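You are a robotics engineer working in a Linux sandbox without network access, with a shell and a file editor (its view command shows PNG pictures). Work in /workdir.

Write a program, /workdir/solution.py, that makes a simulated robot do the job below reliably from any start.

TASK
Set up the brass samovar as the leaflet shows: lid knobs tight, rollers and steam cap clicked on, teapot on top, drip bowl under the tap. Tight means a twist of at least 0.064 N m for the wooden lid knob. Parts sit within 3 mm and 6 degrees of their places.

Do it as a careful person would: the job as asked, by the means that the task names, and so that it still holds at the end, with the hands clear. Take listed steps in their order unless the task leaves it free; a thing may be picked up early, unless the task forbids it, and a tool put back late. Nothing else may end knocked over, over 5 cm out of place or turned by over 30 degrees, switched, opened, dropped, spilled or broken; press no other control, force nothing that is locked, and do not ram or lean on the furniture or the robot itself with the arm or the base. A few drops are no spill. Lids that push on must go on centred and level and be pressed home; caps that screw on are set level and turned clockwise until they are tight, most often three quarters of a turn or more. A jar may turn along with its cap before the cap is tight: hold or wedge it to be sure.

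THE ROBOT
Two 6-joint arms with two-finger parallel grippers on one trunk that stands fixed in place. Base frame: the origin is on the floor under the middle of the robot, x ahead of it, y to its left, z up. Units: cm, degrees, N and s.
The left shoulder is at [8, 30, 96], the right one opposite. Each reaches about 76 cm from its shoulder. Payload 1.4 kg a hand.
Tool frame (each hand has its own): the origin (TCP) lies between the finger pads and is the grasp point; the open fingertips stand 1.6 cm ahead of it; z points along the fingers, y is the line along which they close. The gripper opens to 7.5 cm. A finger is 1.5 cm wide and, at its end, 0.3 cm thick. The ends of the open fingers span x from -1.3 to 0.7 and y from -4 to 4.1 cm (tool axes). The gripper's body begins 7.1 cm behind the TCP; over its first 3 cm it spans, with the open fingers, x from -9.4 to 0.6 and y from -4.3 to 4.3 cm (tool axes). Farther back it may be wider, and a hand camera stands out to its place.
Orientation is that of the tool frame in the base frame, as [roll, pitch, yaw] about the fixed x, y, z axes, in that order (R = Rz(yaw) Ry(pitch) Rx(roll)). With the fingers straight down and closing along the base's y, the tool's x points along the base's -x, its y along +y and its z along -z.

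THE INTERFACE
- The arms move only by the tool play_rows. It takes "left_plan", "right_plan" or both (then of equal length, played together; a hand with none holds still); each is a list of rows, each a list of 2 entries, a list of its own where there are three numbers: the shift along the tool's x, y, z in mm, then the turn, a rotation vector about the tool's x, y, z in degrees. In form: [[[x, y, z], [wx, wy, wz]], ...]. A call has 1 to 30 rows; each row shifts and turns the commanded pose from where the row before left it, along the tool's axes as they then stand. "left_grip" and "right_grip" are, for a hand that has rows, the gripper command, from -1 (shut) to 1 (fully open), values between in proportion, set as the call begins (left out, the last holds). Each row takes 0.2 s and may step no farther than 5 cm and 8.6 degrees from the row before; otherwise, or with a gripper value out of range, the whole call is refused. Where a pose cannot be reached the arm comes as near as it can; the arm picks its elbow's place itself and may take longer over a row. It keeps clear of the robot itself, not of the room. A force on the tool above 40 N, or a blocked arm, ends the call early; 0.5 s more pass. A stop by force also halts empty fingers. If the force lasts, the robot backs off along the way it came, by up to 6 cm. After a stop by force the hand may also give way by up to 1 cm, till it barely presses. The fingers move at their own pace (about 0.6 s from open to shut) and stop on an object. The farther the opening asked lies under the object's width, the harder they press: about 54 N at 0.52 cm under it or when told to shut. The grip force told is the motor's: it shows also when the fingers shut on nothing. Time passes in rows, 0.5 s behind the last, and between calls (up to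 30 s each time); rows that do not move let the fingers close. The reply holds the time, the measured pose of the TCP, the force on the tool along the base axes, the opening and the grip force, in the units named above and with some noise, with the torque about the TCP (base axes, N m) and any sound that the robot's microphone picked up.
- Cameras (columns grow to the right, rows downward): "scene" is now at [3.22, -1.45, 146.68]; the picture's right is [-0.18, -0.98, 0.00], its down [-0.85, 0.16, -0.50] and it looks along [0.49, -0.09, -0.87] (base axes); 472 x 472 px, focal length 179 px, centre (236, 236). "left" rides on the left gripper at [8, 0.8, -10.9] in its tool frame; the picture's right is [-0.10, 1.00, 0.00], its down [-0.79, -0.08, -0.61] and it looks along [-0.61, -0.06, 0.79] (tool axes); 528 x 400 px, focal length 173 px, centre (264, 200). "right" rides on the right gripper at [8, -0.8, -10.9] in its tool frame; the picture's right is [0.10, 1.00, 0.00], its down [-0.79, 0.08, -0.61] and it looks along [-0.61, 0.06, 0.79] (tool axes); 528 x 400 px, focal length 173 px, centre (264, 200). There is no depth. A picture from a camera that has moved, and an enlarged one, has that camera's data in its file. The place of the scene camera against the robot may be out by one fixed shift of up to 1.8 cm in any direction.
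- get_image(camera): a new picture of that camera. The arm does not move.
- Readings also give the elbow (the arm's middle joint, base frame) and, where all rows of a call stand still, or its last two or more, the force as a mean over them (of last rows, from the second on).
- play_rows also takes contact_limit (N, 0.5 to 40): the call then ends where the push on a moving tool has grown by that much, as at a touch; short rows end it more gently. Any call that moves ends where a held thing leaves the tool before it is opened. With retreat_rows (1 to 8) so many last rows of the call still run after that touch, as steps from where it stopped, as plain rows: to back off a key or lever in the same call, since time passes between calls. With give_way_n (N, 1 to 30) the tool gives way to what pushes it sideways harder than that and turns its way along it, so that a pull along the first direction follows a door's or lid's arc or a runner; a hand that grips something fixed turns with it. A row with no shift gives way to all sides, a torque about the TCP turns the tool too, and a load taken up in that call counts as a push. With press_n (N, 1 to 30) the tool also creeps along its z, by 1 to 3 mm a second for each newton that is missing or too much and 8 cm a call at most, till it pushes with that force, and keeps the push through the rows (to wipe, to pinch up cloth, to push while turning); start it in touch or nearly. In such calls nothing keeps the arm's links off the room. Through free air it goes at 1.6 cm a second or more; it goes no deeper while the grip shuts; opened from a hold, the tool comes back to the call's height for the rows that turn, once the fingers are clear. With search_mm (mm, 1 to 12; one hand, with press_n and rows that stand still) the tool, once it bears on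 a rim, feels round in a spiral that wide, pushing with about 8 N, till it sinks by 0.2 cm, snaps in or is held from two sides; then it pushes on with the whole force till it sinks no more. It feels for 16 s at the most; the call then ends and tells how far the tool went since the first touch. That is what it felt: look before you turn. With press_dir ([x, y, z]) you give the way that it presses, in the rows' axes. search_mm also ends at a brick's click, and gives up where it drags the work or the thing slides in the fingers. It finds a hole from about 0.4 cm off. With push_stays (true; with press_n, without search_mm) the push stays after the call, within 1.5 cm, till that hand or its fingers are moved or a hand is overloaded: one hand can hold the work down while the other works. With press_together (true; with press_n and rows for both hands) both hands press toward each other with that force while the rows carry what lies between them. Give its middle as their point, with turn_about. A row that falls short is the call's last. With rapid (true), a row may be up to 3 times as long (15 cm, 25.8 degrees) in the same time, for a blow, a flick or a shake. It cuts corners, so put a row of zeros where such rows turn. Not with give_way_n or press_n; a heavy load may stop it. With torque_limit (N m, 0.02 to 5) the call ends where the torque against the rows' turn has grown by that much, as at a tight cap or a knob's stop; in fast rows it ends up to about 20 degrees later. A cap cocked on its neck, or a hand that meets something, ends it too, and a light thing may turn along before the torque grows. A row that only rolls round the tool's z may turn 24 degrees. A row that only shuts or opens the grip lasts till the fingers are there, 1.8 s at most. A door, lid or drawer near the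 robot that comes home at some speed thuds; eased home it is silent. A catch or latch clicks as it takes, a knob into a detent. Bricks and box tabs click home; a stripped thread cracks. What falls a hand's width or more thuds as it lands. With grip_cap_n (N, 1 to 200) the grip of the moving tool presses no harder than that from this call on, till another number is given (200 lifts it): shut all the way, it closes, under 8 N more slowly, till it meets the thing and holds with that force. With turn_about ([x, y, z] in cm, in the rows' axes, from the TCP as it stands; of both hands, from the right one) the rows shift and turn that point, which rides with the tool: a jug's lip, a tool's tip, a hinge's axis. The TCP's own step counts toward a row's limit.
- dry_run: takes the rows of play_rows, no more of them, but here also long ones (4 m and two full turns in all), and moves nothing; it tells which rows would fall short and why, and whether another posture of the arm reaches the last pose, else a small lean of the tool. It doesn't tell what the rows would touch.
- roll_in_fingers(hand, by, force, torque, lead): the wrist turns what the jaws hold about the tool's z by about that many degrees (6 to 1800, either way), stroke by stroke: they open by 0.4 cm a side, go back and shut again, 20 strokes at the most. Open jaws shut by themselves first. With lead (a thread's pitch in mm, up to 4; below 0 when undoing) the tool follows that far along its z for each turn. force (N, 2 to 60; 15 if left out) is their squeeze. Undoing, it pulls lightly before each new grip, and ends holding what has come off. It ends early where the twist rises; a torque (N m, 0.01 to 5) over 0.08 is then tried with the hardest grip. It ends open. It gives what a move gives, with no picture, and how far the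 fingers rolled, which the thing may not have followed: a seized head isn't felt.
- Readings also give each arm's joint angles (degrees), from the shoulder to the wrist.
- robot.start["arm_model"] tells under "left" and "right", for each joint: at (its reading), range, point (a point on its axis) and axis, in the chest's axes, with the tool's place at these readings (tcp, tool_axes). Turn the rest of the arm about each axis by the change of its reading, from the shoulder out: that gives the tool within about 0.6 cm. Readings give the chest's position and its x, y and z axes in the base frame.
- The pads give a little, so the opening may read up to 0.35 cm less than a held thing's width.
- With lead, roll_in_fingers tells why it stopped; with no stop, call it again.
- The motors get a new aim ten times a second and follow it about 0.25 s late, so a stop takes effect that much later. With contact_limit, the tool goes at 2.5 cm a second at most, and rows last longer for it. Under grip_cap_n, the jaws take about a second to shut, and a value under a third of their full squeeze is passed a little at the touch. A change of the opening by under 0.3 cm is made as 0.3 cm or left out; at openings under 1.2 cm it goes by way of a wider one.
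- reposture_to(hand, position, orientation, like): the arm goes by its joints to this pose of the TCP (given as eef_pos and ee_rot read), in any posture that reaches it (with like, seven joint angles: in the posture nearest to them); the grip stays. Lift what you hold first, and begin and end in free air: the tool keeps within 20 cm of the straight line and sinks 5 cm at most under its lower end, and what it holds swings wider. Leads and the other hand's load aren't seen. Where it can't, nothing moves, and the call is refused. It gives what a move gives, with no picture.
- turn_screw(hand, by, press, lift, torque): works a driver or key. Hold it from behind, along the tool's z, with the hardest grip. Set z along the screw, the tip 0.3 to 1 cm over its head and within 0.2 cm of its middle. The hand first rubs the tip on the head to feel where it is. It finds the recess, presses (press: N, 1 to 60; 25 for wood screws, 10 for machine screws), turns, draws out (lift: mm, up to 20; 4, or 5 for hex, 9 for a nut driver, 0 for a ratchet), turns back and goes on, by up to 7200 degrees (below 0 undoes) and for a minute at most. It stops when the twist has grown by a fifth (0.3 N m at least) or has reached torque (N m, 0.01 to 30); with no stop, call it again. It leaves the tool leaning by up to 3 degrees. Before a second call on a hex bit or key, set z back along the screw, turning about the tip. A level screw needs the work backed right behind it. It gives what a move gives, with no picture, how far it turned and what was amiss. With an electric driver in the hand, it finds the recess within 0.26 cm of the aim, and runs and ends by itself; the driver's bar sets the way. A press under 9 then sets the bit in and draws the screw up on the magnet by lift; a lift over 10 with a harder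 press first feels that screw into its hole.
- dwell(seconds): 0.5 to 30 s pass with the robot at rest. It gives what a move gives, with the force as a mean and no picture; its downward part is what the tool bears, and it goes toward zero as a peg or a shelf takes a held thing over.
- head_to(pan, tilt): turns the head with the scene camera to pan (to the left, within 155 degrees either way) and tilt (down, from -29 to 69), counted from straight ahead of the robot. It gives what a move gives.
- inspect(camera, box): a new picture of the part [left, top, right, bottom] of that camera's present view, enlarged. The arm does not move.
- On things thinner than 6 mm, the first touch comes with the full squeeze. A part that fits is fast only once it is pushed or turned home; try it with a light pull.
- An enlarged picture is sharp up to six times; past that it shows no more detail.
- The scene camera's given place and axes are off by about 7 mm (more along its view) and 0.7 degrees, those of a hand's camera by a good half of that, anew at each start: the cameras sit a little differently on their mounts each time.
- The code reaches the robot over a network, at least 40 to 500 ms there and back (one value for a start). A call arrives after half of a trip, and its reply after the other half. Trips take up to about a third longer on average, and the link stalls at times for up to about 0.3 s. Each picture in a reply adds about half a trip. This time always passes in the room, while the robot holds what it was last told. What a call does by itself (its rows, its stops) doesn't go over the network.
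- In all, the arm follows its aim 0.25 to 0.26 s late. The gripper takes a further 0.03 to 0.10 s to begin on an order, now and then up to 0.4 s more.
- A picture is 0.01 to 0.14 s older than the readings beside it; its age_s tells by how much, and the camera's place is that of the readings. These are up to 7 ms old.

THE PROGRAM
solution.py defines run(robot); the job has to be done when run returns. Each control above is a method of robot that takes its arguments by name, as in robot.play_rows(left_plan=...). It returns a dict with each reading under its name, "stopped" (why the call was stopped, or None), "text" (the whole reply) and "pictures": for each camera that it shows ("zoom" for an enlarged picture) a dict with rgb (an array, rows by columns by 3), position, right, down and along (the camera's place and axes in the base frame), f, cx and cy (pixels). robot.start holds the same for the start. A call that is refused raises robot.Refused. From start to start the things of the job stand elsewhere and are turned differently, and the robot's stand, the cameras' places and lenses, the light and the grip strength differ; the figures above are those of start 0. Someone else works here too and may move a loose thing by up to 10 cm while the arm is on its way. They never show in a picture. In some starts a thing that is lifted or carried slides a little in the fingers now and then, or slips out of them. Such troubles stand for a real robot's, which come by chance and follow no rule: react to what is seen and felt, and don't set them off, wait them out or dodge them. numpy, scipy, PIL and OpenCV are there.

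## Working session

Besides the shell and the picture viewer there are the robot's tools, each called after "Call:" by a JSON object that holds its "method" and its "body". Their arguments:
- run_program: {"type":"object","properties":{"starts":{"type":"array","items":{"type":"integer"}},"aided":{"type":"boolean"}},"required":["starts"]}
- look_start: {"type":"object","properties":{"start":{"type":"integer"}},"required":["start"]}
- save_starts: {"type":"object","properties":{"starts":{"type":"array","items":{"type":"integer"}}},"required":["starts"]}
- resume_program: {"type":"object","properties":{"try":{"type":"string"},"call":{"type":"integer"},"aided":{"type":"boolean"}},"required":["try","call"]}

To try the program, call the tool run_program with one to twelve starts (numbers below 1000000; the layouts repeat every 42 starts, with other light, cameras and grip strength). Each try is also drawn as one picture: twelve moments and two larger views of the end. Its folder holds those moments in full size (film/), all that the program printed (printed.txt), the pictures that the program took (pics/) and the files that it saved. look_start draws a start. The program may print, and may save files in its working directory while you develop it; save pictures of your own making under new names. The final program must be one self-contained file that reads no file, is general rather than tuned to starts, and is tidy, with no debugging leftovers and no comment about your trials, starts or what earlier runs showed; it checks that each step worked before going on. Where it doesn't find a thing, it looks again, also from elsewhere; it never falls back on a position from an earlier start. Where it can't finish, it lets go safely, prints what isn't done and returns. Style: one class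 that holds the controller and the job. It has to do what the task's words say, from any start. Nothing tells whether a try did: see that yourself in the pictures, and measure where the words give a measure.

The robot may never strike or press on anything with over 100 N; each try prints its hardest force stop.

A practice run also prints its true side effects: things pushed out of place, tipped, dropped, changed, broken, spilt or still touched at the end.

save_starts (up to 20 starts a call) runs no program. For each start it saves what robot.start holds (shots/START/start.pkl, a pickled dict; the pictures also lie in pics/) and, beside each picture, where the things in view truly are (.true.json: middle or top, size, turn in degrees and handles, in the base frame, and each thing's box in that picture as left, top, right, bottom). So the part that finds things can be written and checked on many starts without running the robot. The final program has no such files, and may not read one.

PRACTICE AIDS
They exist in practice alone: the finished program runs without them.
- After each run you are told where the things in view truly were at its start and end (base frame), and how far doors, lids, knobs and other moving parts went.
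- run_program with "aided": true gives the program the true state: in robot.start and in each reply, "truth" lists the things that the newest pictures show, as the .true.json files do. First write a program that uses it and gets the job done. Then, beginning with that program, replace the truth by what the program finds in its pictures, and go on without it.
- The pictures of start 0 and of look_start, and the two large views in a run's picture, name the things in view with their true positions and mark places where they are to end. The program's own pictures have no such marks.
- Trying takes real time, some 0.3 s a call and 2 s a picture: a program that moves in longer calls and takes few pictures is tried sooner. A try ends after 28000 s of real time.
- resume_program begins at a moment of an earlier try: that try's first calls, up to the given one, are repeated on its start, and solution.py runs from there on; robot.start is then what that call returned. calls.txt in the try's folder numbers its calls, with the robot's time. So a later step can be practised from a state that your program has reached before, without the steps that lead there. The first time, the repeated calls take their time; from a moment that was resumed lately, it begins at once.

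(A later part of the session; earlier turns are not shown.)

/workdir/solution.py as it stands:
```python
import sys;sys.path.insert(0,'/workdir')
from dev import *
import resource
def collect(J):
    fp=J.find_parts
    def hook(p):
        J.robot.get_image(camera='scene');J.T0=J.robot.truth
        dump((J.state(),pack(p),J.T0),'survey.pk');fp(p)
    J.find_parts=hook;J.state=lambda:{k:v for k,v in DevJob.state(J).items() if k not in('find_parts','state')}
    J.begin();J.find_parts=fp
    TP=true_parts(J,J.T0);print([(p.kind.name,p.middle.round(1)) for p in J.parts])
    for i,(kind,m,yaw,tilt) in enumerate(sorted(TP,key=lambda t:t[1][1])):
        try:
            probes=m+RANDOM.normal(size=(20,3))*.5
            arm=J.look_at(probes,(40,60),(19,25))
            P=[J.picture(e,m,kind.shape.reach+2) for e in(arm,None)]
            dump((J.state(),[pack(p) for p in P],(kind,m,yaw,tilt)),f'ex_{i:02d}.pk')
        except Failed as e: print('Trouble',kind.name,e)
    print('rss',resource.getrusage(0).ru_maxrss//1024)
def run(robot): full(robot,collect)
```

```bash
cd /workdir; cat src/k_job.py
```

```text
    # ------------------------------------------------------------ handling parts

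    def sight(self, arm, part):
        """Fits a loose part and the hand near it to a new picture."""
        picture = self.picture(arm, part.middle, part.shape.reach + 1.5)
        view, start = picture.cut(part.middle, 2 * part.shape.reach + 3, [part]), part.T
        search([view], part, self.resting_doubt(part, 0.25, 3), (0.15, 0.08), 800)
        if view.score(part) < 0.3 and not self.aloft(part):
            self.recognise([picture], part)
            start = part.T
        self.observe([picture], {part: self.resting_doubt(part, 0.3, 4)}, (0.12, 0.08, 0.05), {part: start})
        if view.score(part) < 0.22:
            self.refute(part)
        return picture

    def pick(self, arm, part, grip, tool):
        """Takes a loose part and lifts it."""
        hold, planned = inv(part.T) @ tool, part.T
        self.park(self.other(arm))
        self.travel(arm, shifted(tool, LIFT * Z), grip.opening)
        self.register(arm)
        for height in (2, 0.1):
            self.sight(arm, part)
            if not part.kind.period:
                part.T = min(part.T @ part.kind.twins, key=lambda T: norm(rotvec(T @ inv(planned))))
            if norm(apply(part.T, grip.middle) - apply(planned, grip.middle)) > 1.5 or norm(rotvec(part.T @ inv(planned))) > 20:
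                raise Failed(f'the {part.kind.name} has moved')
            self.follow(arm, [arm.reach(shifted(part.T @ hold, height * Z))], 0.8)
        self.settle(arm, part.T @ hold, within=0.18)
        self.grip(arm, 0)
        if abs(arm.width - grip.width) > 0.5 or arm.width < 0.05:
            self.grip(arm, grip.opening)
            self.parts.remove(part)
            raise Failed(f'the fingers missed the {part.kind.name}')
        part.attach(arm.hand)
        part.T[1, 3] -= apply(part.T, grip.middle)[1]
        part.held, arm.held, arm.load, arm.hold, arm.grasp = True, part, part.kind.weight, grip, part.T
        self.back_off(arm, LIFT * Z)
        self.check_hold(arm)

    def lose(self, arm):
        """Takes note that the held part has slipped out."""
        self.parts.remove(arm.held)
        arm.held, arm.load = None, 0.0

    def hold_doubt(self, arm, scale=1.0):
        """How far a held part's pose may be off: it slides on the pads and swings between them."""
        A = inv(adjoint(arm.held.T)) @ adjoint(pose(Z * arm.hold.depth))
        return A @ np.diag((scale * np.array([0.2, 0.06, 0.2, 3, 5, 3])) ** 2) @ A.T

    def check_hold(self, arm):
        """Sees how the part lies in the fingers."""
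        part, found = arm.held, []
        if arm.width < 0.05:
            self.lose(arm)
            raise Failed(f'the {part.kind.name} has slipped out')
        view = self.picture(arm, part.middle, part.shape.reach + 1).cut(part.middle, 2 * part.shape.reach + 3, [part])
        for scale in (1, 2.5):
            part.T = arm.grasp
            search([view], part, self.hold_doubt(arm, scale), (0.2, 0.12, 0.06), int(1500 * scale))
            fit([view], {part: self.hold_doubt(arm, scale)}, (0.1, 0.05), {part: arm.grasp})
            found.append((view.score(part) - 0.06 * scale, part.T))
            if found[0][0] > 0.35:
                break
        part.T = max(found, key=first)[1]
        return view

    def release(self, arm, *away):
        """Lets go of the held part and backs off."""
        part, arm.load = arm.held, 0.0
        self.bear(arm)
        part.attach(None)
        part.held, arm.held = False, None
        self.grip(arm, arm.hold.opening)
        self.back_off(arm, *away)

    def put_down(self, arm, stop):
        """Stands the held part on the table for a new grip."""
        part = arm.held
        stop = self.best_twin(arm, stop, [LIFT * Z])
        self.travel(arm, shifted(stop, LIFT * Z) @ inv(part.T))
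        self.register(arm)
        self.check_hold(arm)
        tip = apply(part.T, part.shape.middle)
        self.settle(arm, shifted(stop, 0.6 * Z) @ inv(part.T), tip)
        self.lower(arm, shifted(stop, -0.15 * Z) @ inv(part.T), tip)
        self.release(arm, LIFT * Z)
        part.T = shifted(stop, (part.middle - apply(stop, part.shape.middle)) * [1, 1, 0])
        self.sight(arm, part)

    def twin_costs(self, arm, T, offsets):
        """The cost of bringing what the arm holds to each of the poses that look like T."""
        tools = T @ arm.held.kind.twins @ inv(arm.held.T)
        costs = self.reach_costs(arm, tools, np.full(len(tools), arm.hold.opening), offsets, self.obstacles(), 0.3)
        return costs + 0.5 * (1 + tools[:, 2, 2]) + tools[:, 2, 1] ** 2

    def best_twin(self, arm, T, offsets):
        costs = self.twin_costs(arm, T, offsets)
        if not np.isfinite(costs.min()):
            raise Failed(f'the {arm.held.kind.name} lies badly in the fingers')
        return T @ arm.held.kind.twins[costs.argmin()]

    def fetch(self, seat):
        """Brings a part for the seat into a hand that can set it, and returns that arm."""
        for arm in self.arms:
            if arm.held and arm.held.kind is seat.kind:
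                return arm
        loose = self.loose(seat.kind)
        loose = [part for part in loose if self.aloft(part)] or loose
        (cost, arm, grip, tool, stop), part = min(((self.plan(part, seat), part) for part in loose), key=lambda p: p[0][0])
        if not part.examined:
            self.park(self.other(arm))
            self.examine(arm, part)
        for _ in range(4):
            cost, arm, grip, tool, stop = self.plan(part, seat)
            if not np.isfinite(cost):
                break
            self.pick(arm, part, grip, tool)
            if stop is None:
                return arm
            self.put_down(arm, stop)
        raise Failed(f'no grip brings the {seat.name} to its place')

    # ------------------------------------------------------------ setting parts

    def watch(self, arm, seat):
        """Measures the held part against its seat, from its own hand and from the other."""
        part, carrier = arm.held, self.carrier(seat)
        focus = (part.middle + apply(self.goal(seat), part.shape.middle)) / 2
        pictures = self.views(focus, part.shape.reach + 2.5)
        free = {part: self.hold_doubt(arm, 0.7)}
        if carrier is not self.samovar:
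            free[carrier] = [0.05, 0.05, 0.03, 0.3, 0.3, 1]
        self.observe(pictures, free)
        arm.grasp = part.T
        return pictures

    def present(self, arm, seat):
        """Brings the held part before its seat, and the other hand to look on."""
        part, other = arm.held, self.other(arm)
        way = seat.way @ self.samovar.T[:3, :3].T
        goal = self.best_twin(arm, self.goal(seat), way)
        self.travel(arm, shifted(goal, way[0]) @ inv(part.T))
        self.register(arm)
        self.check_hold(arm)
        probes = apply(part.world, part.shape.surface[::20])
        probes = np.vstack([probes, probes - way[0] + seat.rims[-1] / 2 * Z])
        self.travel(other, self.viewpoint(other, probes, (8, 42), (20, 32), part.middle - arm.camera.world[:3, 3]), pace=4)
        self.register(other)
        arm.twin = inv(self.goal(seat)) @ goal
        self.watch(arm, seat)

    def seat_tool(self, arm, seat, height):
        """The tool's pose that holds the part so high over its seat, and the part's lead in the tool's axes."""
        part = arm.held
        return shifted(self.goal(seat) @ arm.twin, height * Z) @ inv(part.T), apply(part.T, part.kind.lead)

    def seat_offset(self, part, seat):
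        """How far the part's lead is from its place."""
        return apply(part.world, part.kind.lead) - apply(self.goal(seat), part.kind.lead)

    def snapped(self):
        return 'snap' in self.heard or 'click' in self.heard

    def enter(self, arm, seat, rim, stray):
        """Aims the held part, off by the stray, and lowers it past a rim; tells whether it went in."""
        kind = seat.kind
        leeway = (10, 2, 0.4) if kind.reversible else (1.2, 1.2, 1.2 if kind.period else 10)
        self.settle(arm, *self.seat_tool(arm, seat, rim + HOVER), 0.35)
        for _ in range(3):
            self.watch(arm, seat)
            tool, tip = self.seat_tool(arm, seat, rim)
            if not self.aim(arm, shifted(tool, stray), tip, leeway):
                break
        height = max(rim - 1, 0)
        self.lower(arm, *self.seat_tool(arm, seat, height))
        return self.snapped() or self.seat_offset(arm.held, seat)[2] < max(height, seat.proud) + 0.25

    def insert(self, arm, seat):
        """Brings the held part down to its seat; where it lands on a rim, it is lifted and aimed again."""
        self.heard = ''
        for offset in seat.way[1:] @ self.samovar.T[:3, :3].T:
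            self.follow(arm, [arm.reach(shifted(self.seat_tool(arm, seat, 0)[0], offset))], 1)
        for rim in seat.rims:
            strays = (0.03 * k * turn(Z * 137 * k)[0] for k in range(8))
            if not any(self.enter(arm, seat, rim, stray) for stray in strays):
                raise Failed(f'the {seat.name} does not go in')
        for push in (2, 4, 6):
            if push == 2 or self.seat_offset(arm.held, seat)[2] > seat.proud + 0.15:
                self.follow(arm, [arm.reach(self.seat_tool(arm, seat, 0)[0])], 0.7, push=-push * Z, lead=0.5, free=False)
        self.bear(arm, -0.5 * Z)
        self.watch(arm, seat)

    def holds_fast(self, arm):
        """Tries the held part with a light pull."""
        height = arm.hand.T[2, 3]
        self.follow(arm, [arm.q - np.eye(6)[1] * 0.9], 0.5, lead=1.3, free=False)
        rise = arm.hand.T[2, 3] - height
        self.follow(arm, [arm.q + np.eye(6)[1] * 1.1 * rise], 0.5, free=False)
        return rise < 0.4

    def click(self, arm, seat):
        """Presses the held part ever harder until it catches. The push leans to the samovar's foot, lest that tip."""
        way = unit((self.samovar.T[:3, 3] - arm.held.middle) * [0.5, 0.5, 1])
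        try:
            for push in range(4, 33, 2):
                if not self.snapped():
                    self.bear(arm, push * way)
        except Failed:
            if not arm.held:
                raise
        self.bear(arm)
        if not self.snapped() and not self.holds_fast(arm):
            raise Failed(f'the {seat.name} does not click')

    def misfit(self, part, seat):
        """How far a part is off its seat: sideways and upward in cm, in tilt and in turn in degrees."""
        goal, kind = self.goal(seat), part.kind
        tilt = angle_between(part.world[:3, 2], goal[:3, 2])
        yaw = wrap(heading((inv(goal) @ part.world)[:3, 0]), kind.period) if kind.period else 0
        shift = part.middle - apply(goal, part.shape.middle)
        return np.array([norm(shift[:2]), abs(shift[2]), min(tilt, 180 - tilt) if kind.reversible else tilt, abs(yaw)])

    def sits(self, part, seat):
        """Looks at a part that has been let go on its seat, and tells whether it sits right."""
        self.track_samovar()
        pictures = self.views(part.middle, part.shape.reach + 2.5) + [self.picture(None, part.middle, part.shape.reach + 2.5)]
        self.observe(pictures, {part: doubt_about(part, [0.15] * 3, [2, 2, 3])})
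        seen = max(picture.support(part)[0] for picture in pictures) > 0.25
        return seen and (self.misfit(part, seat) < seat.limits).all()

    def set_part(self, seat):
        arm = self.fetch(seat)
        part = arm.held
        self.present(arm, seat)
        self.insert(arm, seat)
        if seat.fixing == 'click':
            self.click(arm, seat)
        self.release(arm, *([LIFT * Z] if len(seat.way) == 1 else [2.5 * Z - X, 2.5 * Z - 6 * X]))
        part.attach(self.carrier(seat))
        part.set, part.fast = seat, seat.fixing != 'screw'
        if not self.sits(part, seat) or not part.fast and self.seat_offset(part, seat)[2] < 0.12:
            self.unset(part)

    def unset(self, part):
        name, part.set, part.turned = part.set.name, None, 0
        part.attach(None)
        raise Failed(f'the {name} does not sit right')

    # ------------------------------------------------------------ screwing

    def screw(self, knob):
        """Turns a knob stroke by stroke, and returns how far it has dragged the hand at last.

        It runs down in a light grip, which slips before the samovar would rock; then the grip is firm.
        The joints' friction hides so small a twist as is asked. But a tight knob takes the loose lid along,
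        and with it the hand against the arm's springiness; TIGHT_DRAG of that takes well over that twist.
        """
        (arm, stroke), lid, tip = self.stroke(knob), knob.parent, Z * TURNING.depth
        step, last, drag = len(stroke) // 2, len(stroke) - 1, 0

        def tools(rise=0.0):
            return shifted(stroke, self.goal(knob.set)[:3, 3] + rise * Z)

        def arc(poses):
            return np.array([arm.as_readings(q) for q in arm.reach(poses)])

        self.reach_for_knob(arm, tools()[step])
        for count in range(2200 // (5 * last)):
            firm = knob.turned > THREAD
            if (count % 3 == 0 or firm) and abs(self.lid_turn(lid)) > 15:
                break
            self.drive(arm, arc(tools()[step::-1]))
            self.settle(arm, tools()[0], tip, 0.4)
            self.grip(arm, 0, min(14 + (knob.turned - THREAD) / 80, 20) if firm else 2)
            start, step = apply(arm.hand.T, tip), 0
            poses, onward = tools((start - apply(tools()[0], tip))[2]), unit(np.cross(knob.middle - lid.middle, Z))
            while step < last and drag < TIGHT_DRAG + 0.3:
                if abs(arm.width - TURNING.width) > 0.4:
                    raise Failed(f'the fingers lost the {knob.set.name}')
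                steps = np.arange(step, min(step + (last if not firm else 3 if drag < 0.4 else 1), last) + 1)
                self.drive(arm, arc(poses[steps]), push=-0.5 * Z)
                step, drag = steps[-1], firm * (apply(arm.hand.T, tip) - start) @ onward
            knob.turned += 5 * step
            if drag > 0.45:
                break
            self.grip(arm, TURNING.opening)
        self.let_go_of_knob(arm)
        return drag

    def reach_for_knob(self, arm, tool):
        self.park(self.other(arm))
        self.travel(arm, shifted(tool, 2.5 * Z), TURNING.opening)
        self.register(arm)
        self.settle(arm, shifted(tool, 2 * Z), Z * TURNING.depth, 0.6)
        self.follow(arm, [arm.reach(tool)], 0.8)

    def let_go_of_knob(self, arm):
        self.bear(arm)
        self.grip(arm, TURNING.opening)
        self.back_off(arm, 2.5 * Z - 2 * arm.hand.T[:3, 2])

    def lid_turn(self, lid):
        """Measures by how many degrees the lid has turned from its place, and sees that its knobs are on."""
        self.track_samovar()
        pictures = self.views(lid.middle + Z, 8) + [self.picture(None, lid.middle + Z, 8)]
        for extent in (75, 12):
            snap(pictures, lid, grid_moves(lid.world, (0, 0, 0, 0, 0, extent), np.ones(6)), 0.15)
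            self.observe(pictures, {lid: [0.03, 0.03, 0.02, 0.2, 0.2, 2]}, (0.15, 0.07))
        for knob in [part for part in self.parts if part.parent is lid and part.kind is KNOB]:
            supports = [support for support, count in (picture.support(knob) for picture in pictures) if count > 25]
            if supports and max(supports) < 0.22:
                self.unset(knob)
        return heading(lid.T[:3, 0])

    def straighten(self, knob):
        """Turns the lid back to its place by a knob, with the jaws as a fork. The hand aims the farther the more it trails."""
        lid, tip, play = knob.parent, Z * TURNING.depth, 0.12
        for count in range(7):
            error = self.lid_turn(lid)
            if abs(error) < 2 + 0.3 * count:
                return
            arm, tools = self.stroke(knob)
            tool = shifted(min(tools, key=lambda T: abs(T[:3, 1] @ (knob.middle - lid.middle))), self.goal(knob.set)[:3, 3])
            self.reach_for_knob(arm, tool)
            self.grip(arm, TURNING.width + 2 * play)
            move = apply(turned(np.eye(4), Z * np.clip(-error, -22, 22), lid.middle), knob.middle) - knob.middle
            way, beyond = unit(move), 0.0
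            goal = shifted(tool, move + play * way + Z * (arm.hand.T[2, 3] - tool[2, 3]))
            for _ in range(5):
                self.follow(arm, [arm.reach(shifted(goal, min(beyond, 2.5) * way))], 0.6, free=False)
                left = (apply(goal, tip) - apply(arm.hand.T, tip)) @ way
                if left < 0.07:
                    break
                beyond += 0.9 * left
            lid.T = lid.T @ upright((0, 0, 0), np.clip(-error, -22, 22))
            self.let_go_of_knob(arm)
        raise Failed('the ring lid does not turn to its place')

    def tighten(self, knob):
        """Screws a knob down. It counts as tight once it is seen to have sunk and to have taken the lid along."""
        seat, lid = knob.set, knob.parent
        if abs(self.lid_turn(lid)) > 5:
            self.straighten(knob)
        before = heading(lid.T[:3, 0])
        drag = self.screw(knob)
        knob.T = seat.T
        lid.T = lid.T @ upright((0, 0, 0), -np.degrees(drag / 4.6))
        along = before - self.lid_turn(lid)
        knob.fast = drag > TIGHT_DRAG and along > 6 and self.sits(knob, seat) and self.seat_offset(knob, seat)[2] < 0.17
        knob.T = seat.T
        if not knob.fast:
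            raise Failed(f'the {seat.name} is not tight yet')

    def square_key(self, key):
        """Turns the tap key across the tap where it stands, between flat jaws; it creeps round when the samovar shakes."""
        grip = KEY.grips[0]
        for _ in range(4):
            self.look_at(apply(key.world, key.shape.surface[::20]), (35, 65), (19, 25))
            self.observe(self.views(key.middle, 5), {key: doubt_about(key, [0.05] * 3, [1, 1, 15])}, (0.4, 0.2, 0.1))
            if self.sits(key, key.set):
                return
            self.scene = self.obstacles(but=key)
            costs, tools = self.hold_costs(KEY, self.goal(key.set), [LIFT * Z], [each is grip for each in KEY.grips])
            side, hold = np.unravel_index(costs.argmin(), costs.shape)
            if not np.isfinite(costs.min()) or self.misfit(key, key.set)[:2].max() > 0.4:
                self.unset(key)
            arm, tool = self.arms[side], tools[side, hold]
            self.park(self.other(arm))
            self.travel(arm, shifted(tool, LIFT * Z), grip.opening)
            self.register(arm)
            self.follow(arm, [arm.reach(tool)], 0.8)
            self.settle(arm, tool, within=0.15)
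            self.grip(arm, 0, 8)
            self.grip(arm, grip.opening)
            self.back_off(arm, LIFT * Z)
            key.T = key.set.T
        raise Failed('the tap key does not stand across the tap')

    # ------------------------------------------------------------ the job

    def begin(self):
        """Parks the arms, finds what is on the table and learns the errors of arms and cameras."""
        for arm in self.arms:
            arm.camera.T = inv(arm.links(self.first_readings[arm])[6]) @ camera_pose(self.robot.start['pictures'][arm.name])
            self.resync(arm)
            self.follow(arm, [arm.PARKED], 4, 7.5)
        self.fixtures, self.parts = [], []
        self.take(self.robot.head_to(pan=RANDOM.uniform(-4, 4), tilt=RANDOM.uniform(54, 58)))
        self.head.parent.T = camera_pose(self.robot.get_image(camera='scene')['pictures']['scene'])
        picture = self.mosaic()
        self.find_fixtures(picture)
        for arm in self.arms:
            self.calibrate(arm)
            self.park(arm)
        self.find_parts(picture)

    def seated(self, seat):
        return next((part for part in self.parts if part.set is seat), None)

    def do_step(self, seat):
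        """Sets and fixes a part. Once the steps that shake the samovar are over, what they have turned is put right."""
        if not self.seated(seat):
            self.set_part(seat)
        if not self.seated(seat).fast:
            self.tighten(self.seated(seat))
        if seat.kind in (KNOB, STEAM_CAP):
            self.straighten(self.seated(seat if seat.kind is KNOB else SEATS[4]))
        if seat.kind is STEAM_CAP:
            self.do_step(SEATS[2])
            self.square_key(self.seated(SEATS[2]))

    def check_over(self):
        """Looks once more at the parts that nothing holds or covers, and sets again what has strayed."""
        for seat in SEATS[2], SEATS[10], SEATS[11]:
            self.do_step(seat)
            part = self.seated(seat)
            for arm in self.arms:
                self.park(arm)
            if not self.sits(part, seat):
                if seat.kind is KEY:
                    self.square_key(part)
                    continue
                self.look_at(apply(part.world, part.shape.surface[::20]), (20, 55), (20, 28))
                if not self.sits(part, seat):
                    self.unset(part)

    def clear_hand(self, arm, keep):
        """Frees a hand from whatever it is at. A part that it holds is put down, unless it is to be kept."""
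        self.resync(arm)
        if arm.held and arm.width < 0.05:
            self.lose(arm)
        if not arm.held and arm.width < 6:
            self.grip(arm, arm.width + 1)
        if self.path_clearance(arm, arm.q[None], self.obstacles())[0] < 1:
            self.back_off(arm, LIFT * Z if arm.held else 2.5 * Z - 1.5 * arm.hand.T[:3, 2])
        if arm.held and not keep:
            self.scene = self.obstacles()
            stops = self.stops(arm.held)
            self.put_down(arm, min(stops, key=lambda stop: self.twin_costs(arm, stop, [LIFT * Z]).min()))
        if not arm.held:
            self.park(arm)

    def recover(self, keep):
        """Clears the hands after a step has failed, and looks where things are now."""
        for arm in sorted(self.arms, key=lambda arm: bool(arm.held)):
            self.clear_hand(arm, keep)
        self.track_samovar()
        if not any(arm.held for arm in self.arms):
            self.find_parts(self.mosaic())

    def attempt(self, step, *arguments):
        """Does a step, and tries again where it fails."""
        for count in range(TRIES):
            try:
                if count and self.parts:
                    self.recover(keep=count % 2)
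                return step(*arguments)
            except (Failed, self.robot.Refused) as error:
                trouble = error
                print(f'Trouble: {trouble}.')
        raise Failed(trouble)

    def run(self):
        """Does the job in the leaflet's order, and tells what isn't done."""
        left = [f'set the {seat.name}' for seat in SEATS] + ['check it all over']
        try:
            self.attempt(self.begin)
            for seat in SEATS:
                self.attempt(self.do_step, seat)
                left.pop(0)
            self.attempt(self.check_over)
            print('The samovar is set up.')
        except Failed:
            print(f'Not done: {", ".join(left)}.')
        for arm in self.arms if self.fixtures else ():
            try:
                self.clear_hand(arm, keep=False)
            except (Failed, self.robot.Refused) as trouble:
                print(f'The {arm.name} hand is not clear: {trouble}.')


def run(robot):
    SamovarJob(robot).run()
```

```bash
cd /workdir; cat dev.py tp.py
```

```text
"""dev harness: logs calls, pictures and checkpoints; loaded by solution.py while developing"""
import sys;sys.path.insert(0,'/workdir')
from dv import *
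import dv,traceback,io
class Spy:
    def __init__(s,robot,n=0): s.r=robot;s.n=n;s.start=robot.start;s.Refused=robot.Refused;s.truth=None
    def __getattr__(s,k):
        f=getattr(s.r,k)
        def g(**kw):
            s.n+=1;r=f(**kw);s.last=r
            if 'truth' in r: s.truth=r['truth']
            return r
        return g
class Pk(pickle.Pickler):
    def persistent_id(s,o):
        for k in ('SAMOVAR','CUTTING_BOARD','GREEN_BOARD','TABLE','LEAFLET','PALM','FOREARM','WRIST'):
            if o is getattr(dv,k):return k
        if isinstance(o,Kind):return f'KINDS[{KINDS.index(o)}]'
        if isinstance(o,Seat):return f'SEATS[{SEATS.index(o)}]'
        if isinstance(o,Grip):return [f'KINDS[{i}].grips[{k.grips.index(o)}]' for i,k in enumerate(KINDS) if o in k.grips][0]
        if isinstance(o,Shape):return ([f'KINDS[{i}].shape' for i,k in enumerate(KINDS) if k.shape is o]+[f'FINGERS[{i}]' for i in(0,1) if FINGERS[i] is o])[0]
class Un(pickle.Unpickler):
    def persistent_load(s,k): return eval(k,vars(dv))
def dump(o,f): Pk(open(f,'wb')).dump(o)
def load(f): return Un(open(f,'rb')).load()
class DevJob(SamovarJob):
    loud=False
    def __init__(s,robot):
        super().__init__(Spy(robot));s.log=[];s.notes=[]
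    def play(s,arm,commands,opening=None,**o):
        r0=arm.readings.copy()
        try: super().play(arm,commands,opening,**o)
        finally:
            r=s.reply;h=arm.name
            s.log.append(dict(n=s.robot.n,h=h,r0=r0,r=arm.readings.copy(),c=arm.command.copy(),push=norm(arm.push),bias=arm.bias.copy(),held=arm.held and arm.held.kind.name,F=r[h+'_contact_force'],M=r[h+'_torque'],t=r['time_s'],w=arm.width,raw=np.delete(r[h+'_joint angles'],2),chest=r['chest position']))
    def state(s): return {k:v for k,v in s.__dict__.items() if k not in('robot','log','scene','reply','lastobs')}
    def checkpoint(s,tag):
        s.take(s.robot.dwell(seconds=0.5));dump((s.state(),s.robot.start),f'ck_{s.robot.n:04d}.pk');print(f'CK {s.robot.n} {tag} t={s.reply["time_s"]:.0f} cpu={time.process_time():.0f}')
    def restore(s,d,n):
        st,start=load(f'/workdir/runs/{d}/ck_{n:04d}.pk');s.__dict__.update(st);[setattr(a,'push',0*Z) for a in s.arms];[(p.__dict__.setdefault('fast',bool(p.set)),p.__dict__.setdefault('turned',0)) for p in s.parts];s.take(s.robot.start);s.robot.start=start;s.robot.n=n;s.casts={dict(scene=s.head,left=s.arms[0].camera,right=s.arms[1].camera).get(k,k):v for k,v in s.casts.items()}
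    def show(s,pics,tag):
        if not pics: return
        ims=[overlay(p,min(1.2,640/p.size[0]),f'{s.robot.n} {tag}',p.camera is not s.head) for p in pics]
        sheet(ims,3,f'v{s.robot.n:04d}_{tag}.jpg')
    def done(s): pickle.dump(s.log,open('log.pk','wb'))
    def sight(s,arm,part):
        T=part.middle
        p=super().sight(arm,part);s.show([p],'sight');print(f'  {s.robot.n} sight {p.score(part):.2f} moved',part.middle-T,s.tr(part)[-22:]) if s.loud or norm(part.middle-T)>.25 else 0;return p
    def check_hold(s,arm):
        T=arm.held.T.copy();v=super().check_hold(arm);s.show([v],'hold');(s.loud or v.score(arm.held)<.3) and print(f'  {s.robot.n} hold {v.score(arm.held):.2f} w{arm.width}',apply(arm.held.T,arm.hold.middle)-Z*arm.hold.depth,rotvec(arm.held.T@inv(T)).round(1));return v
    def watch(s,arm,seat):
        o=s.seat_offset(arm.held,seat);P=super().watch(arm,seat);s.show(P,'watch')
        s.loud and dump((s.state(),[(dict(rgb=q.rgb,f=q.f,cx=q.centre[0]+.5,cy=q.centre[1]+.5,cast=q.cast),q.camera,q.things,q.screens) for q in P]),f'w_{s.robot.n:04d}.pk')
        (s.loud or norm(s.seat_offset(arm.held,seat)-o)>.2 or min(p.support(arm.held)[0] for p in P)<.25) and print(f'  {s.robot.n} watch',[round(p.support(arm.held)[0],2) for p in P],s.seat_offset(arm.held,seat),'d',round(norm(s.seat_offset(arm.held,seat)-o),2),'rot',s.misfit(arm.held,seat)[2:].round(1),s.tr(arm.held));return P
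    def tr(s,part):
        T=s.robot.truth
        if not T:return ''
        T=T['things'] if isinstance(T,dict) else T
        S=[t for t in T if 'charcoal' in t['name']];c=[t for t in T if NAMES.get(t['name']) is part.kind]
        if S:s.S=upright(S[0]['centre'],S[0]['yaw']+90)@pose((3.4,0,-10.3))
        if not c or not hasattr(s,'S'):return ''
        m=apply(inv(s.samovar.T),part.middle);t=min(c,key=lambda t:norm(apply(inv(s.S),t['centre'])-m))
        return f"true {apply(inv(s.S),t['centre'])} y{t['yaw']:.0f} t{t['tilt']} err {(m-apply(inv(s.S),t['centre'])).round(1)}"
    def feel(s,arm,seat,tag=''):
        r=s.reply;print(f'  {s.robot.n} {tag}',s.seat_offset(arm.held,seat),'F',r[arm.name+'_contact_force'],'rot',s.misfit(arm.held,seat)[2:].round(1),'bias',arm.bias.round(1))
    def take(s,r):
        if r.get('heard'):print(f'  {s.robot.n} HEARD',r['heard'],[round(norm(a.push),1) for a in s.arms])
        super().take(r)
    def pick(s,arm,part,grip,tool):
        print(f'  {s.robot.n} pick',part.kind.name,arm.name,'tilt',round(angle_between(tool[:3,2],-Z)),'grip',grip.width,grip.depth);super().pick(arm,part,grip,tool)
    def enter(s,arm,seat,rim,stray):
        ok=super().enter(arm,seat,rim,stray);s.feel(arm,seat,f'enter {rim} {ok}');return ok
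    def sits(s,part,seat):
        ok=super().sits(part,seat);P=s.lastobs;s.show(P,'sits');print(f'  {s.robot.n} sits {ok}',[round(p.support(part)[0],2) for p in P],s.seat_offset(part,seat),s.misfit(part,seat)[2:].round(1),s.tr(part));return ok
    def observe(s,P,*a,**k):
        s.lastobs=P;return super().observe(P,*a,**k)
    def track_samovar(s):
        T=s.samovar.T;super().track_samovar();d=twist(inv(T)@s.samovar.T)[[0,1,5]]
        if norm(d*[1,1,.1])>.12 or s.loud: s.tr(s.parts[0]);print(f'  {s.robot.n} samovar moved',d,'err',twist(inv(s.S)@s.samovar.T)[[0,1,5]] if hasattr(s,'S') else '')
    def holds_fast(s,arm):
        r=super().holds_fast(arm);print(f'  {s.robot.n} pull {r}');return r
    def present(s,arm,seat):
        super().present(arm,seat);print(f'  {s.robot.n} present tilt',round(angle_between(arm.hand.T[:3,2],-Z)),'in hand',apply(arm.held.T,arm.hold.middle)-Z*arm.hold.depth)
    def lid_turn(s,lid):
        r=super().lid_turn(lid);(not s.sc or abs(r)>6) and print(f'  {s.robot.n} lid turn {r:.1f}',s.tr(lid));return r
    def screw(s,knob):
        s.sc=knob;s.drags=[]
        d=None
        try: d=super().screw(knob);return d
        finally:
            s.sc=None;print(f'  {s.robot.n} screw turned {knob.turned} drag {d and round(d,2)}',s.tr(knob));open('screw.txt','a').write('\n'.join(s.drags)+'\n')
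    def stroke(s,knob):
        a,t=super().stroke(knob);s.loud and print('  stroke',a.name,len(t),'pitch',round(angle_between(t[0][:3,2],-Z)),'az',round(heading(t[0][:3,2])));return a,t
    sc=None
    def drive(s,arm,*a,**k):
        r=super().drive(arm,*a,**k)
        if s.sc:
            d=apply(arm.hand.T,Z*TURNING.depth)-s.goal(s.sc.set)[:3,3]
            s.drags.append(f"{s.robot.n} w{arm.width:.2f} {d} az{heading(arm.hand.T[:3,2]):4.0f} Mz {s.reply[arm.name+'_torque'][2]} T{s.sc.turned} "+s.tr(s.sc)[:32]+str(getattr(s,'S',np.eye(4))[:2,3]))
        return r
    def attempt(s,step,*a):
        super().attempt(step,*a);s.checkpoint(a[0].name if a else step.__name__)
    def recover(s,keep):
        s.show([s.picture(None,s.samovar.middle,35)],'trouble');super().recover(keep);print(f'  {s.robot.n} recovered; loose:',' '.join(f'{p.kind.name.split()[-1]}({p.middle[0]:.0f},{p.middle[1]:.0f},t{angle_between(p.T[:3,2],Z):.0f})' for p in s.parts if not p.parent))
    def seats(s,a,b):
        try:
            for seat in SEATS[a:b]: s.attempt(s.do_step,seat)
            if b>=12: s.attempt(s.check_over)
        except Exception: print(''.join(traceback.format_exc().splitlines(True)[-9:]).replace('^','').replace('~',''))
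        s.done()
    def true(s,name):
        T=s.robot.truth;T=T['things'] if isinstance(T,dict) else T
        return [(t['centre'],t['yaw'],t['tilt'],*[(k,t[k]) for k in t if k not in('name','centre','yaw','tilt','size','box','foot_top_z')]) for t in T if name in t['name'] and t['centre'][2]>85]
def full(robot,how=None):
    """whole job, log to log.txt, short summary printed"""
    import contextlib
    J=DevJob(robot);t0=time.time()
    with open('log.txt','w',buffering=1) as f,contextlib.redirect_stdout(f):
        try: (how or (lambda J:J.run()))(J)
        except Exception: print('EXC',''.join(traceback.format_exc().splitlines(True)[-12:]).replace('^','').replace('~',''))
    J.done();L=open('log.txt').read().splitlines()
    print(f'calls {J.robot.n} t {J.reply["time_s"]:.0f} real {time.time()-t0:.0f} troubles',sum(l.startswith('Trouble') for l in L),'|',[l for l in L if l.strip()][-1][:150])
def pack(q): return (dict(rgb=q.rgb,f=q.f,cx=q.centre[0]+.5,cy=q.centre[1]+.5,cast=q.cast),q.camera,q.things,q.screens)
def unpack(t): return Picture(*t)
def true_parts(J,T=None):
    """the true parts in the program's frame: kind, middle, yaw, tilt"""
    T=T or J.robot.truth;T=T['things'] if isinstance(T,dict) else T
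    S=[t for t in T if 'charcoal' in t['name']][0];M=J.samovar.T@inv(upright(S['centre'],S['yaw']+90)@pose((3.4,0,-10.3)))
    return [(NAMES[t['name']],apply(M,t['centre']),t['yaw'],t['tilt']) for t in T if t['name'] in NAMES and isinstance(NAMES[t['name']],Kind)]
"""offline planner test on true layouts"""
from dv import *
def world(s):
    J=blank();tr=truth(s);g=lambda n:[t for t in tr if n in t['name']]
    t=g('charcoal')[0];J.samovar=Frame(upright((*t['centre'][:2],74),t['yaw']+90)@pose((3.4,0,0)),SAMOVAR)
    J.boards=[Frame(upright((*g(n)[0]['centre'][:2],74),g(n)[0]['yaw']),sh) for n,sh in(('cutting',CUTTING_BOARD),('green',GREEN_BOARD))]
    b=J.boards[0].T[:3,3];J.table=Frame(pose((b[0]-16,J.samovar.T[1,3],74)),TABLE);J.leaflet=Frame(pose(b+[21,5,0]),LEAFLET)
    seen=set()
    for t in tr:
        k=NAMES.get(t['name'])
        if not k:continue
        tilt=90 if k is ROLLER else t['tilt'] if t['tilt']>60 else 0
        c=np.array(t['centre']);c[2]=J.floor(c)
        J.parts.append(Part(k,shifted(k.resting(tilt,t['yaw']+90),c)))
    for a in J.arms:a.moved_to(np.array([-69,0,90,80,90,0.]));a.opened_to(7.5)
    return J
def desc(J,arm,T):
    return f"az{heading(T[:3,2]):4.0f} t{angle_between(T[:3,2],-Z):3.0f}"
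if __name__=='__main__':
  for s in [int(a) for a in sys.argv[1:]]:
    J=world(s);print('==',s,J.samovar.T[:2,3]);t0=time.time();out=''
    for seat in SEATS:
        c=[p for p in J.parts if p.kind is seat.kind and not p.set]
        if not c:
            p=Part(seat.kind,J.goal(seat));p.set=True;J.parts.append(p);out+=f' {seat.name}:-';continue
        p=c[0];out+=f' | {seat.name}:';t1=time.time()
        for leg in range(4):
            cost,arm,grip,tool,stop=J.plan(p,seat)
            out+=f" {arm.name[0].upper()}{cost:.1f}t{angle_between(tool[:3,2],-Z):.0f}"
            if stop is None or cost>1e3:break
            p.T=stop
        p.T=J.goal(seat);p.set=True
    print(out,round(time.time()-t0),'s')
```

```bash
cd /workdir; for s in 3 5; do echo == $s; grep -n "CK\|screw\|lid turn\|Trouble" runs/036_start$s/log.txt | cut -c1-150 | head -48; done; grep -n "" runs/036_start3/screw.txt | sed -n '44,62p' | cut -c1-150; cat be.py | head -40
```

```text
== 3
1:CK 31 begin t=66 cpu=15
9:CK 82 left roller t=153 cpu=21
21:CK 163 right roller t=326 cpu=43
27:CK 216 tap key t=428 cpu=50
33:CK 278 ring lid t=545 cpu=61
38:  335 lid turn -0.7 true [ 0.1   0.06 17.8 ] y-92 t0 err [-0.  -0.1  0. ]
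40:  426 screw turned 1125 drag 0.77 true [ 0.74  4.65 18.9 ] y-119 t0 err [-0.9  0.1  0.1]
41:  429 lid turn -10.3 true [-0.    0.12 17.8 ] y-102 t0 err [-0.1 -0.1  0. ]
43:  435 lid turn -10.3 true [-0.    0.12 17.8 ] y-102 t0 err [-0.1 -0.1 -0. ]
44:  447 lid turn -2.0 true [-0.1   0.12 17.8 ] y-94 t0 err [ 0.  -0.1  0. ]
45:CK 448 left knob t=918 cpu=80
50:  501 lid turn -1.0 true [-0.1   0.02 17.8 ] y-92 t0 err [-0.   0.   0.1]
52:  604 screw turned 1180 drag 1.06 true [-1.63 -4.17 18.9 ] y89 t0 err [ 1.5 -0.3  0. ]
53:  607 lid turn -21.7 true [ 0.1   0.16 17.8 ] y-113 t0 err [-0.  -0.1 -0. ]
55:  613 lid turn -21.6 true [ 0.1   0.16 17.8 ] y-113 t0 err [ 0.1 -0.1 -0.1]
56:  625 lid turn 0.4 true [ 0.1   0.06 17.8 ] y-90 t0 err [ 0.  -0.1  0. ]
57:CK 626 right knob t=1304 cpu=100
63:  685 lid turn 0.3 true [ 0.1   0.06 17.8 ] y-90 t0 err [ 0.  -0.1  0. ]
65:CK 694 steam cap t=1423 cpu=109
70:CK 738 flue cap t=1511 cpu=117
73:Trouble: the crown lies badly in the fingers.
74:Trouble: the left arm did not follow.
76:Trouble: the crown is not where it seemed.
94:Trouble: the crown does not sit right.
97:Trouble: the crown is not where it seemed.
99:Trouble: the crown is not where it seemed.
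101:Trouble: no crown is in sight.
103:Trouble: no crown is in sight.
105:Trouble: no crown is in sight.
== 5
1:CK 31 begin t=56 cpu=14
8:CK 81 left roller t=129 cpu=20
17:CK 139 right roller t=228 cpu=27
22:CK 179 tap key t=299 cpu=34
30:CK 257 ring lid t=426 cpu=44
35:  315 lid turn 0.3 true [-0.09  0.13 17.8 ] y-87 t0 err [ 0.1 -0.   0. ]
37:  369 lid turn 9.2 true [-0.05  0.08 17.8 ] y-72 t0 err [0. 0. 0.]
38:  384 lid turn 10.4 true [-0.05  0.08 17.8 ] y-71 t0 err [-0.  0.  0.]
39:  395 screw turned 0 drag None true [-0.95  4.57 18.9 ] y108 t0 err [0.  0.  0.3]
40:Trouble: the left knob does not sit right.
49:Trouble: the left knob does not sit right.
55:Trouble: out of the right arm's reach.
58:Trouble: the lid knob is not where it seemed.
67:Trouble: the left knob does not sit right.
70:Trouble: the lid knob is not where it seemed.
72:Trouble: the lid knob is not where it seemed.
74:Trouble: the lid knob is not where it seemed.
76:Trouble: the lid knob is not where it seemed.
44:394 w3.15 [-0.18 -0.07  1.86] az -90 Mz -0.02 T750 true [ 0.12  4.76 19.  ] y-125 t[41.8   0.44]
45:395 w3.15 [-0.17  0.05  1.84] az -15 Mz -0.01 T750 true [ 0.12  4.76 19.  ] y-125 t[41.8   0.44]
46:396 w2.05 [-0.05 -0.04  1.95] az -15 Mz -0.02 T750 true [ 0.12  4.76 19.  ] y-125 t[41.8   0.44]
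47:397 w2.02 [-0.11 -0.06  1.88] az -90 Mz 0.06 T750 true [ 0.22  4.76 19.  ] y162 t0[41.8   0.44]
48:398 w3.12 [-0.15 -0.07  1.92] az -90 Mz 0.03 T825 true [ 0.22  4.76 19.  ] y162 t0[41.8   0.44]
49:399 w3.12 [-0.09  0.    1.85] az -15 Mz 0.0 T825 true [ 0.22  4.76 19.  ] y162 t0[41.8   0.44]
50:400 w2.05 [-0.13 -0.01  1.9 ] az -15 Mz 0.0 T825 true [ 0.12  4.76 19.  ] y162 t0[41.8   0.44]
51:401 w2.05 [-0.15 -0.01  1.82] az -91 Mz 0.02 T825 true [ 0.12  4.76 18.9 ] y89 t0 [41.8   0.44]
52:402 w3.15 [-0.21 -0.03  1.88] az -91 Mz 0.02 T900 true [ 0.12  4.76 18.9 ] y89 t0 [41.8   0.44]
53:406 w3.15 [-0.22 -0.04  1.83] az -14 Mz -0.06 T900 true [ 0.12  4.76 18.9 ] y89 t0 [41.8   0.44]
54:407 w2.05 [-0.22  0.01  1.87] az -14 Mz -0.01 T900 true [ 0.12  4.76 18.9 ] y89 t0 [41.8   0.44]
55:408 w2.05 [-0.16  0.02  1.78] az -90 Mz 0.02 T900 true [ 0.12  4.76 18.9 ] y19 t0 [41.8   0.44]
56:409 w3.15 [-0.18 -0.03  1.82] az -90 Mz 0.0 T975 true [ 0.12  4.76 18.9 ] y19 t0 [41.8   0.44]
57:410 w3.15 [-0.13  0.03  1.86] az -15 Mz -0.04 T975 true [ 0.12  4.76 18.9 ] y19 t0 [41.8   0.44]
58:411 w2.05 [-0.12  0.03  1.89] az -15 Mz -0.01 T975 true [ 0.22  4.76 18.9 ] y19 t0 [41.8   0.44]
59:412 w2.05 [-0.39 -0.25  1.63] az -92 Mz 0.01 T975 true [-0.16  4.72 18.9 ] y-54 t0[41.8   0.58]
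60:413 w3.15 [-0.41 -0.31  1.68] az -92 Mz -0.03 T1050 true [-0.16  4.72 18.9 ] y-54 t0[41.8   0.58]
61:417 w3.15 [-0.09 -0.05  1.88] az -14 Mz -0.06 T1050 true [-0.16  4.72 18.9 ] y-54 t0[41.8   0.58]
62:418 w2.02 [-0.06  0.03  1.93] az -14 Mz 0.01 T1050 true [-0.16  4.72 18.9 ] y-54 t0[41.8   0.58]
"""be.py: close-look benchmark on runs/038: true score, and best score of wrong hypotheses"""
from dev import *
from multiprocessing import Pool
def job(f):
    st,P,(kind,m,yaw,tilt)=load(f);J=blank();J.__dict__.update(st);P=[unpack(p) for p in P]
    near=[q for q in J.parts if norm(q.middle-m)<1.5]
    for p in P: p.things=[t for t in p.things if t not in near]
    def test(kind,at):
        part=Part(kind,shifted(kind.resting(kind.rests[0],0),[*at[:2],J.floor(at)]))
        if near and near[0].kind is kind and at is m: part.T=near[0].T
        s=J.recognise(P[:1],part);return s,part
    s,part=test(kind,m);t=angle_between(part.T[:3,2],Z);v=P[0].cut(m,20,[part])
    wrong=max(test(k,m)[0] for k in {'wood':[KNOB,ROLLER],'brass':[STEAM_CAP,KEY,FLUE_CAP,BOWL],'china':[TEAPOT_LID,TEAPOT]}[kind.colour] if k is not kind) if '-w' in sys.argv else 0
    ims=overlay(P[0],.6,f'{f[14:]} {s:.2f}',things=[part])
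    return kind.name,s,v.support(part)[0],v.tint(part),norm(part.middle-m),abs(t-tilt)*(kind is not ROLLER),wrong,f[14:-3],ims
if __name__=='__main__':
    with Pool(2) as P: R=P.map(job,sorted(glob.glob('runs/038_start*/ex_*.pk')))
    for k in dict.fromkeys(KINDS):
        r=[x for x in R if x[0]==k.name];A=np.array([x[1:7] for x in r])
        print(f'{k.name:14s} score',np.sort(A[:,0])[[0,1,len(A)//2]],'sup',np.sort(A[:,1])[[0,1,len(A)//2]],'tint',np.sort(A[:,2])[[0,1,len(A)//2]],'err',np.sort(A[:,3])[-2:],'tilt',np.sort(A[:,4])[-2:].round(),'wrong',np.sort(A[:,5])[-2:])
    R.sort(key=lambda x:x[1]-.5*(x[5]>20 or x[4]>.8));sheet([x[-1] for x in R[:15]],5)
```

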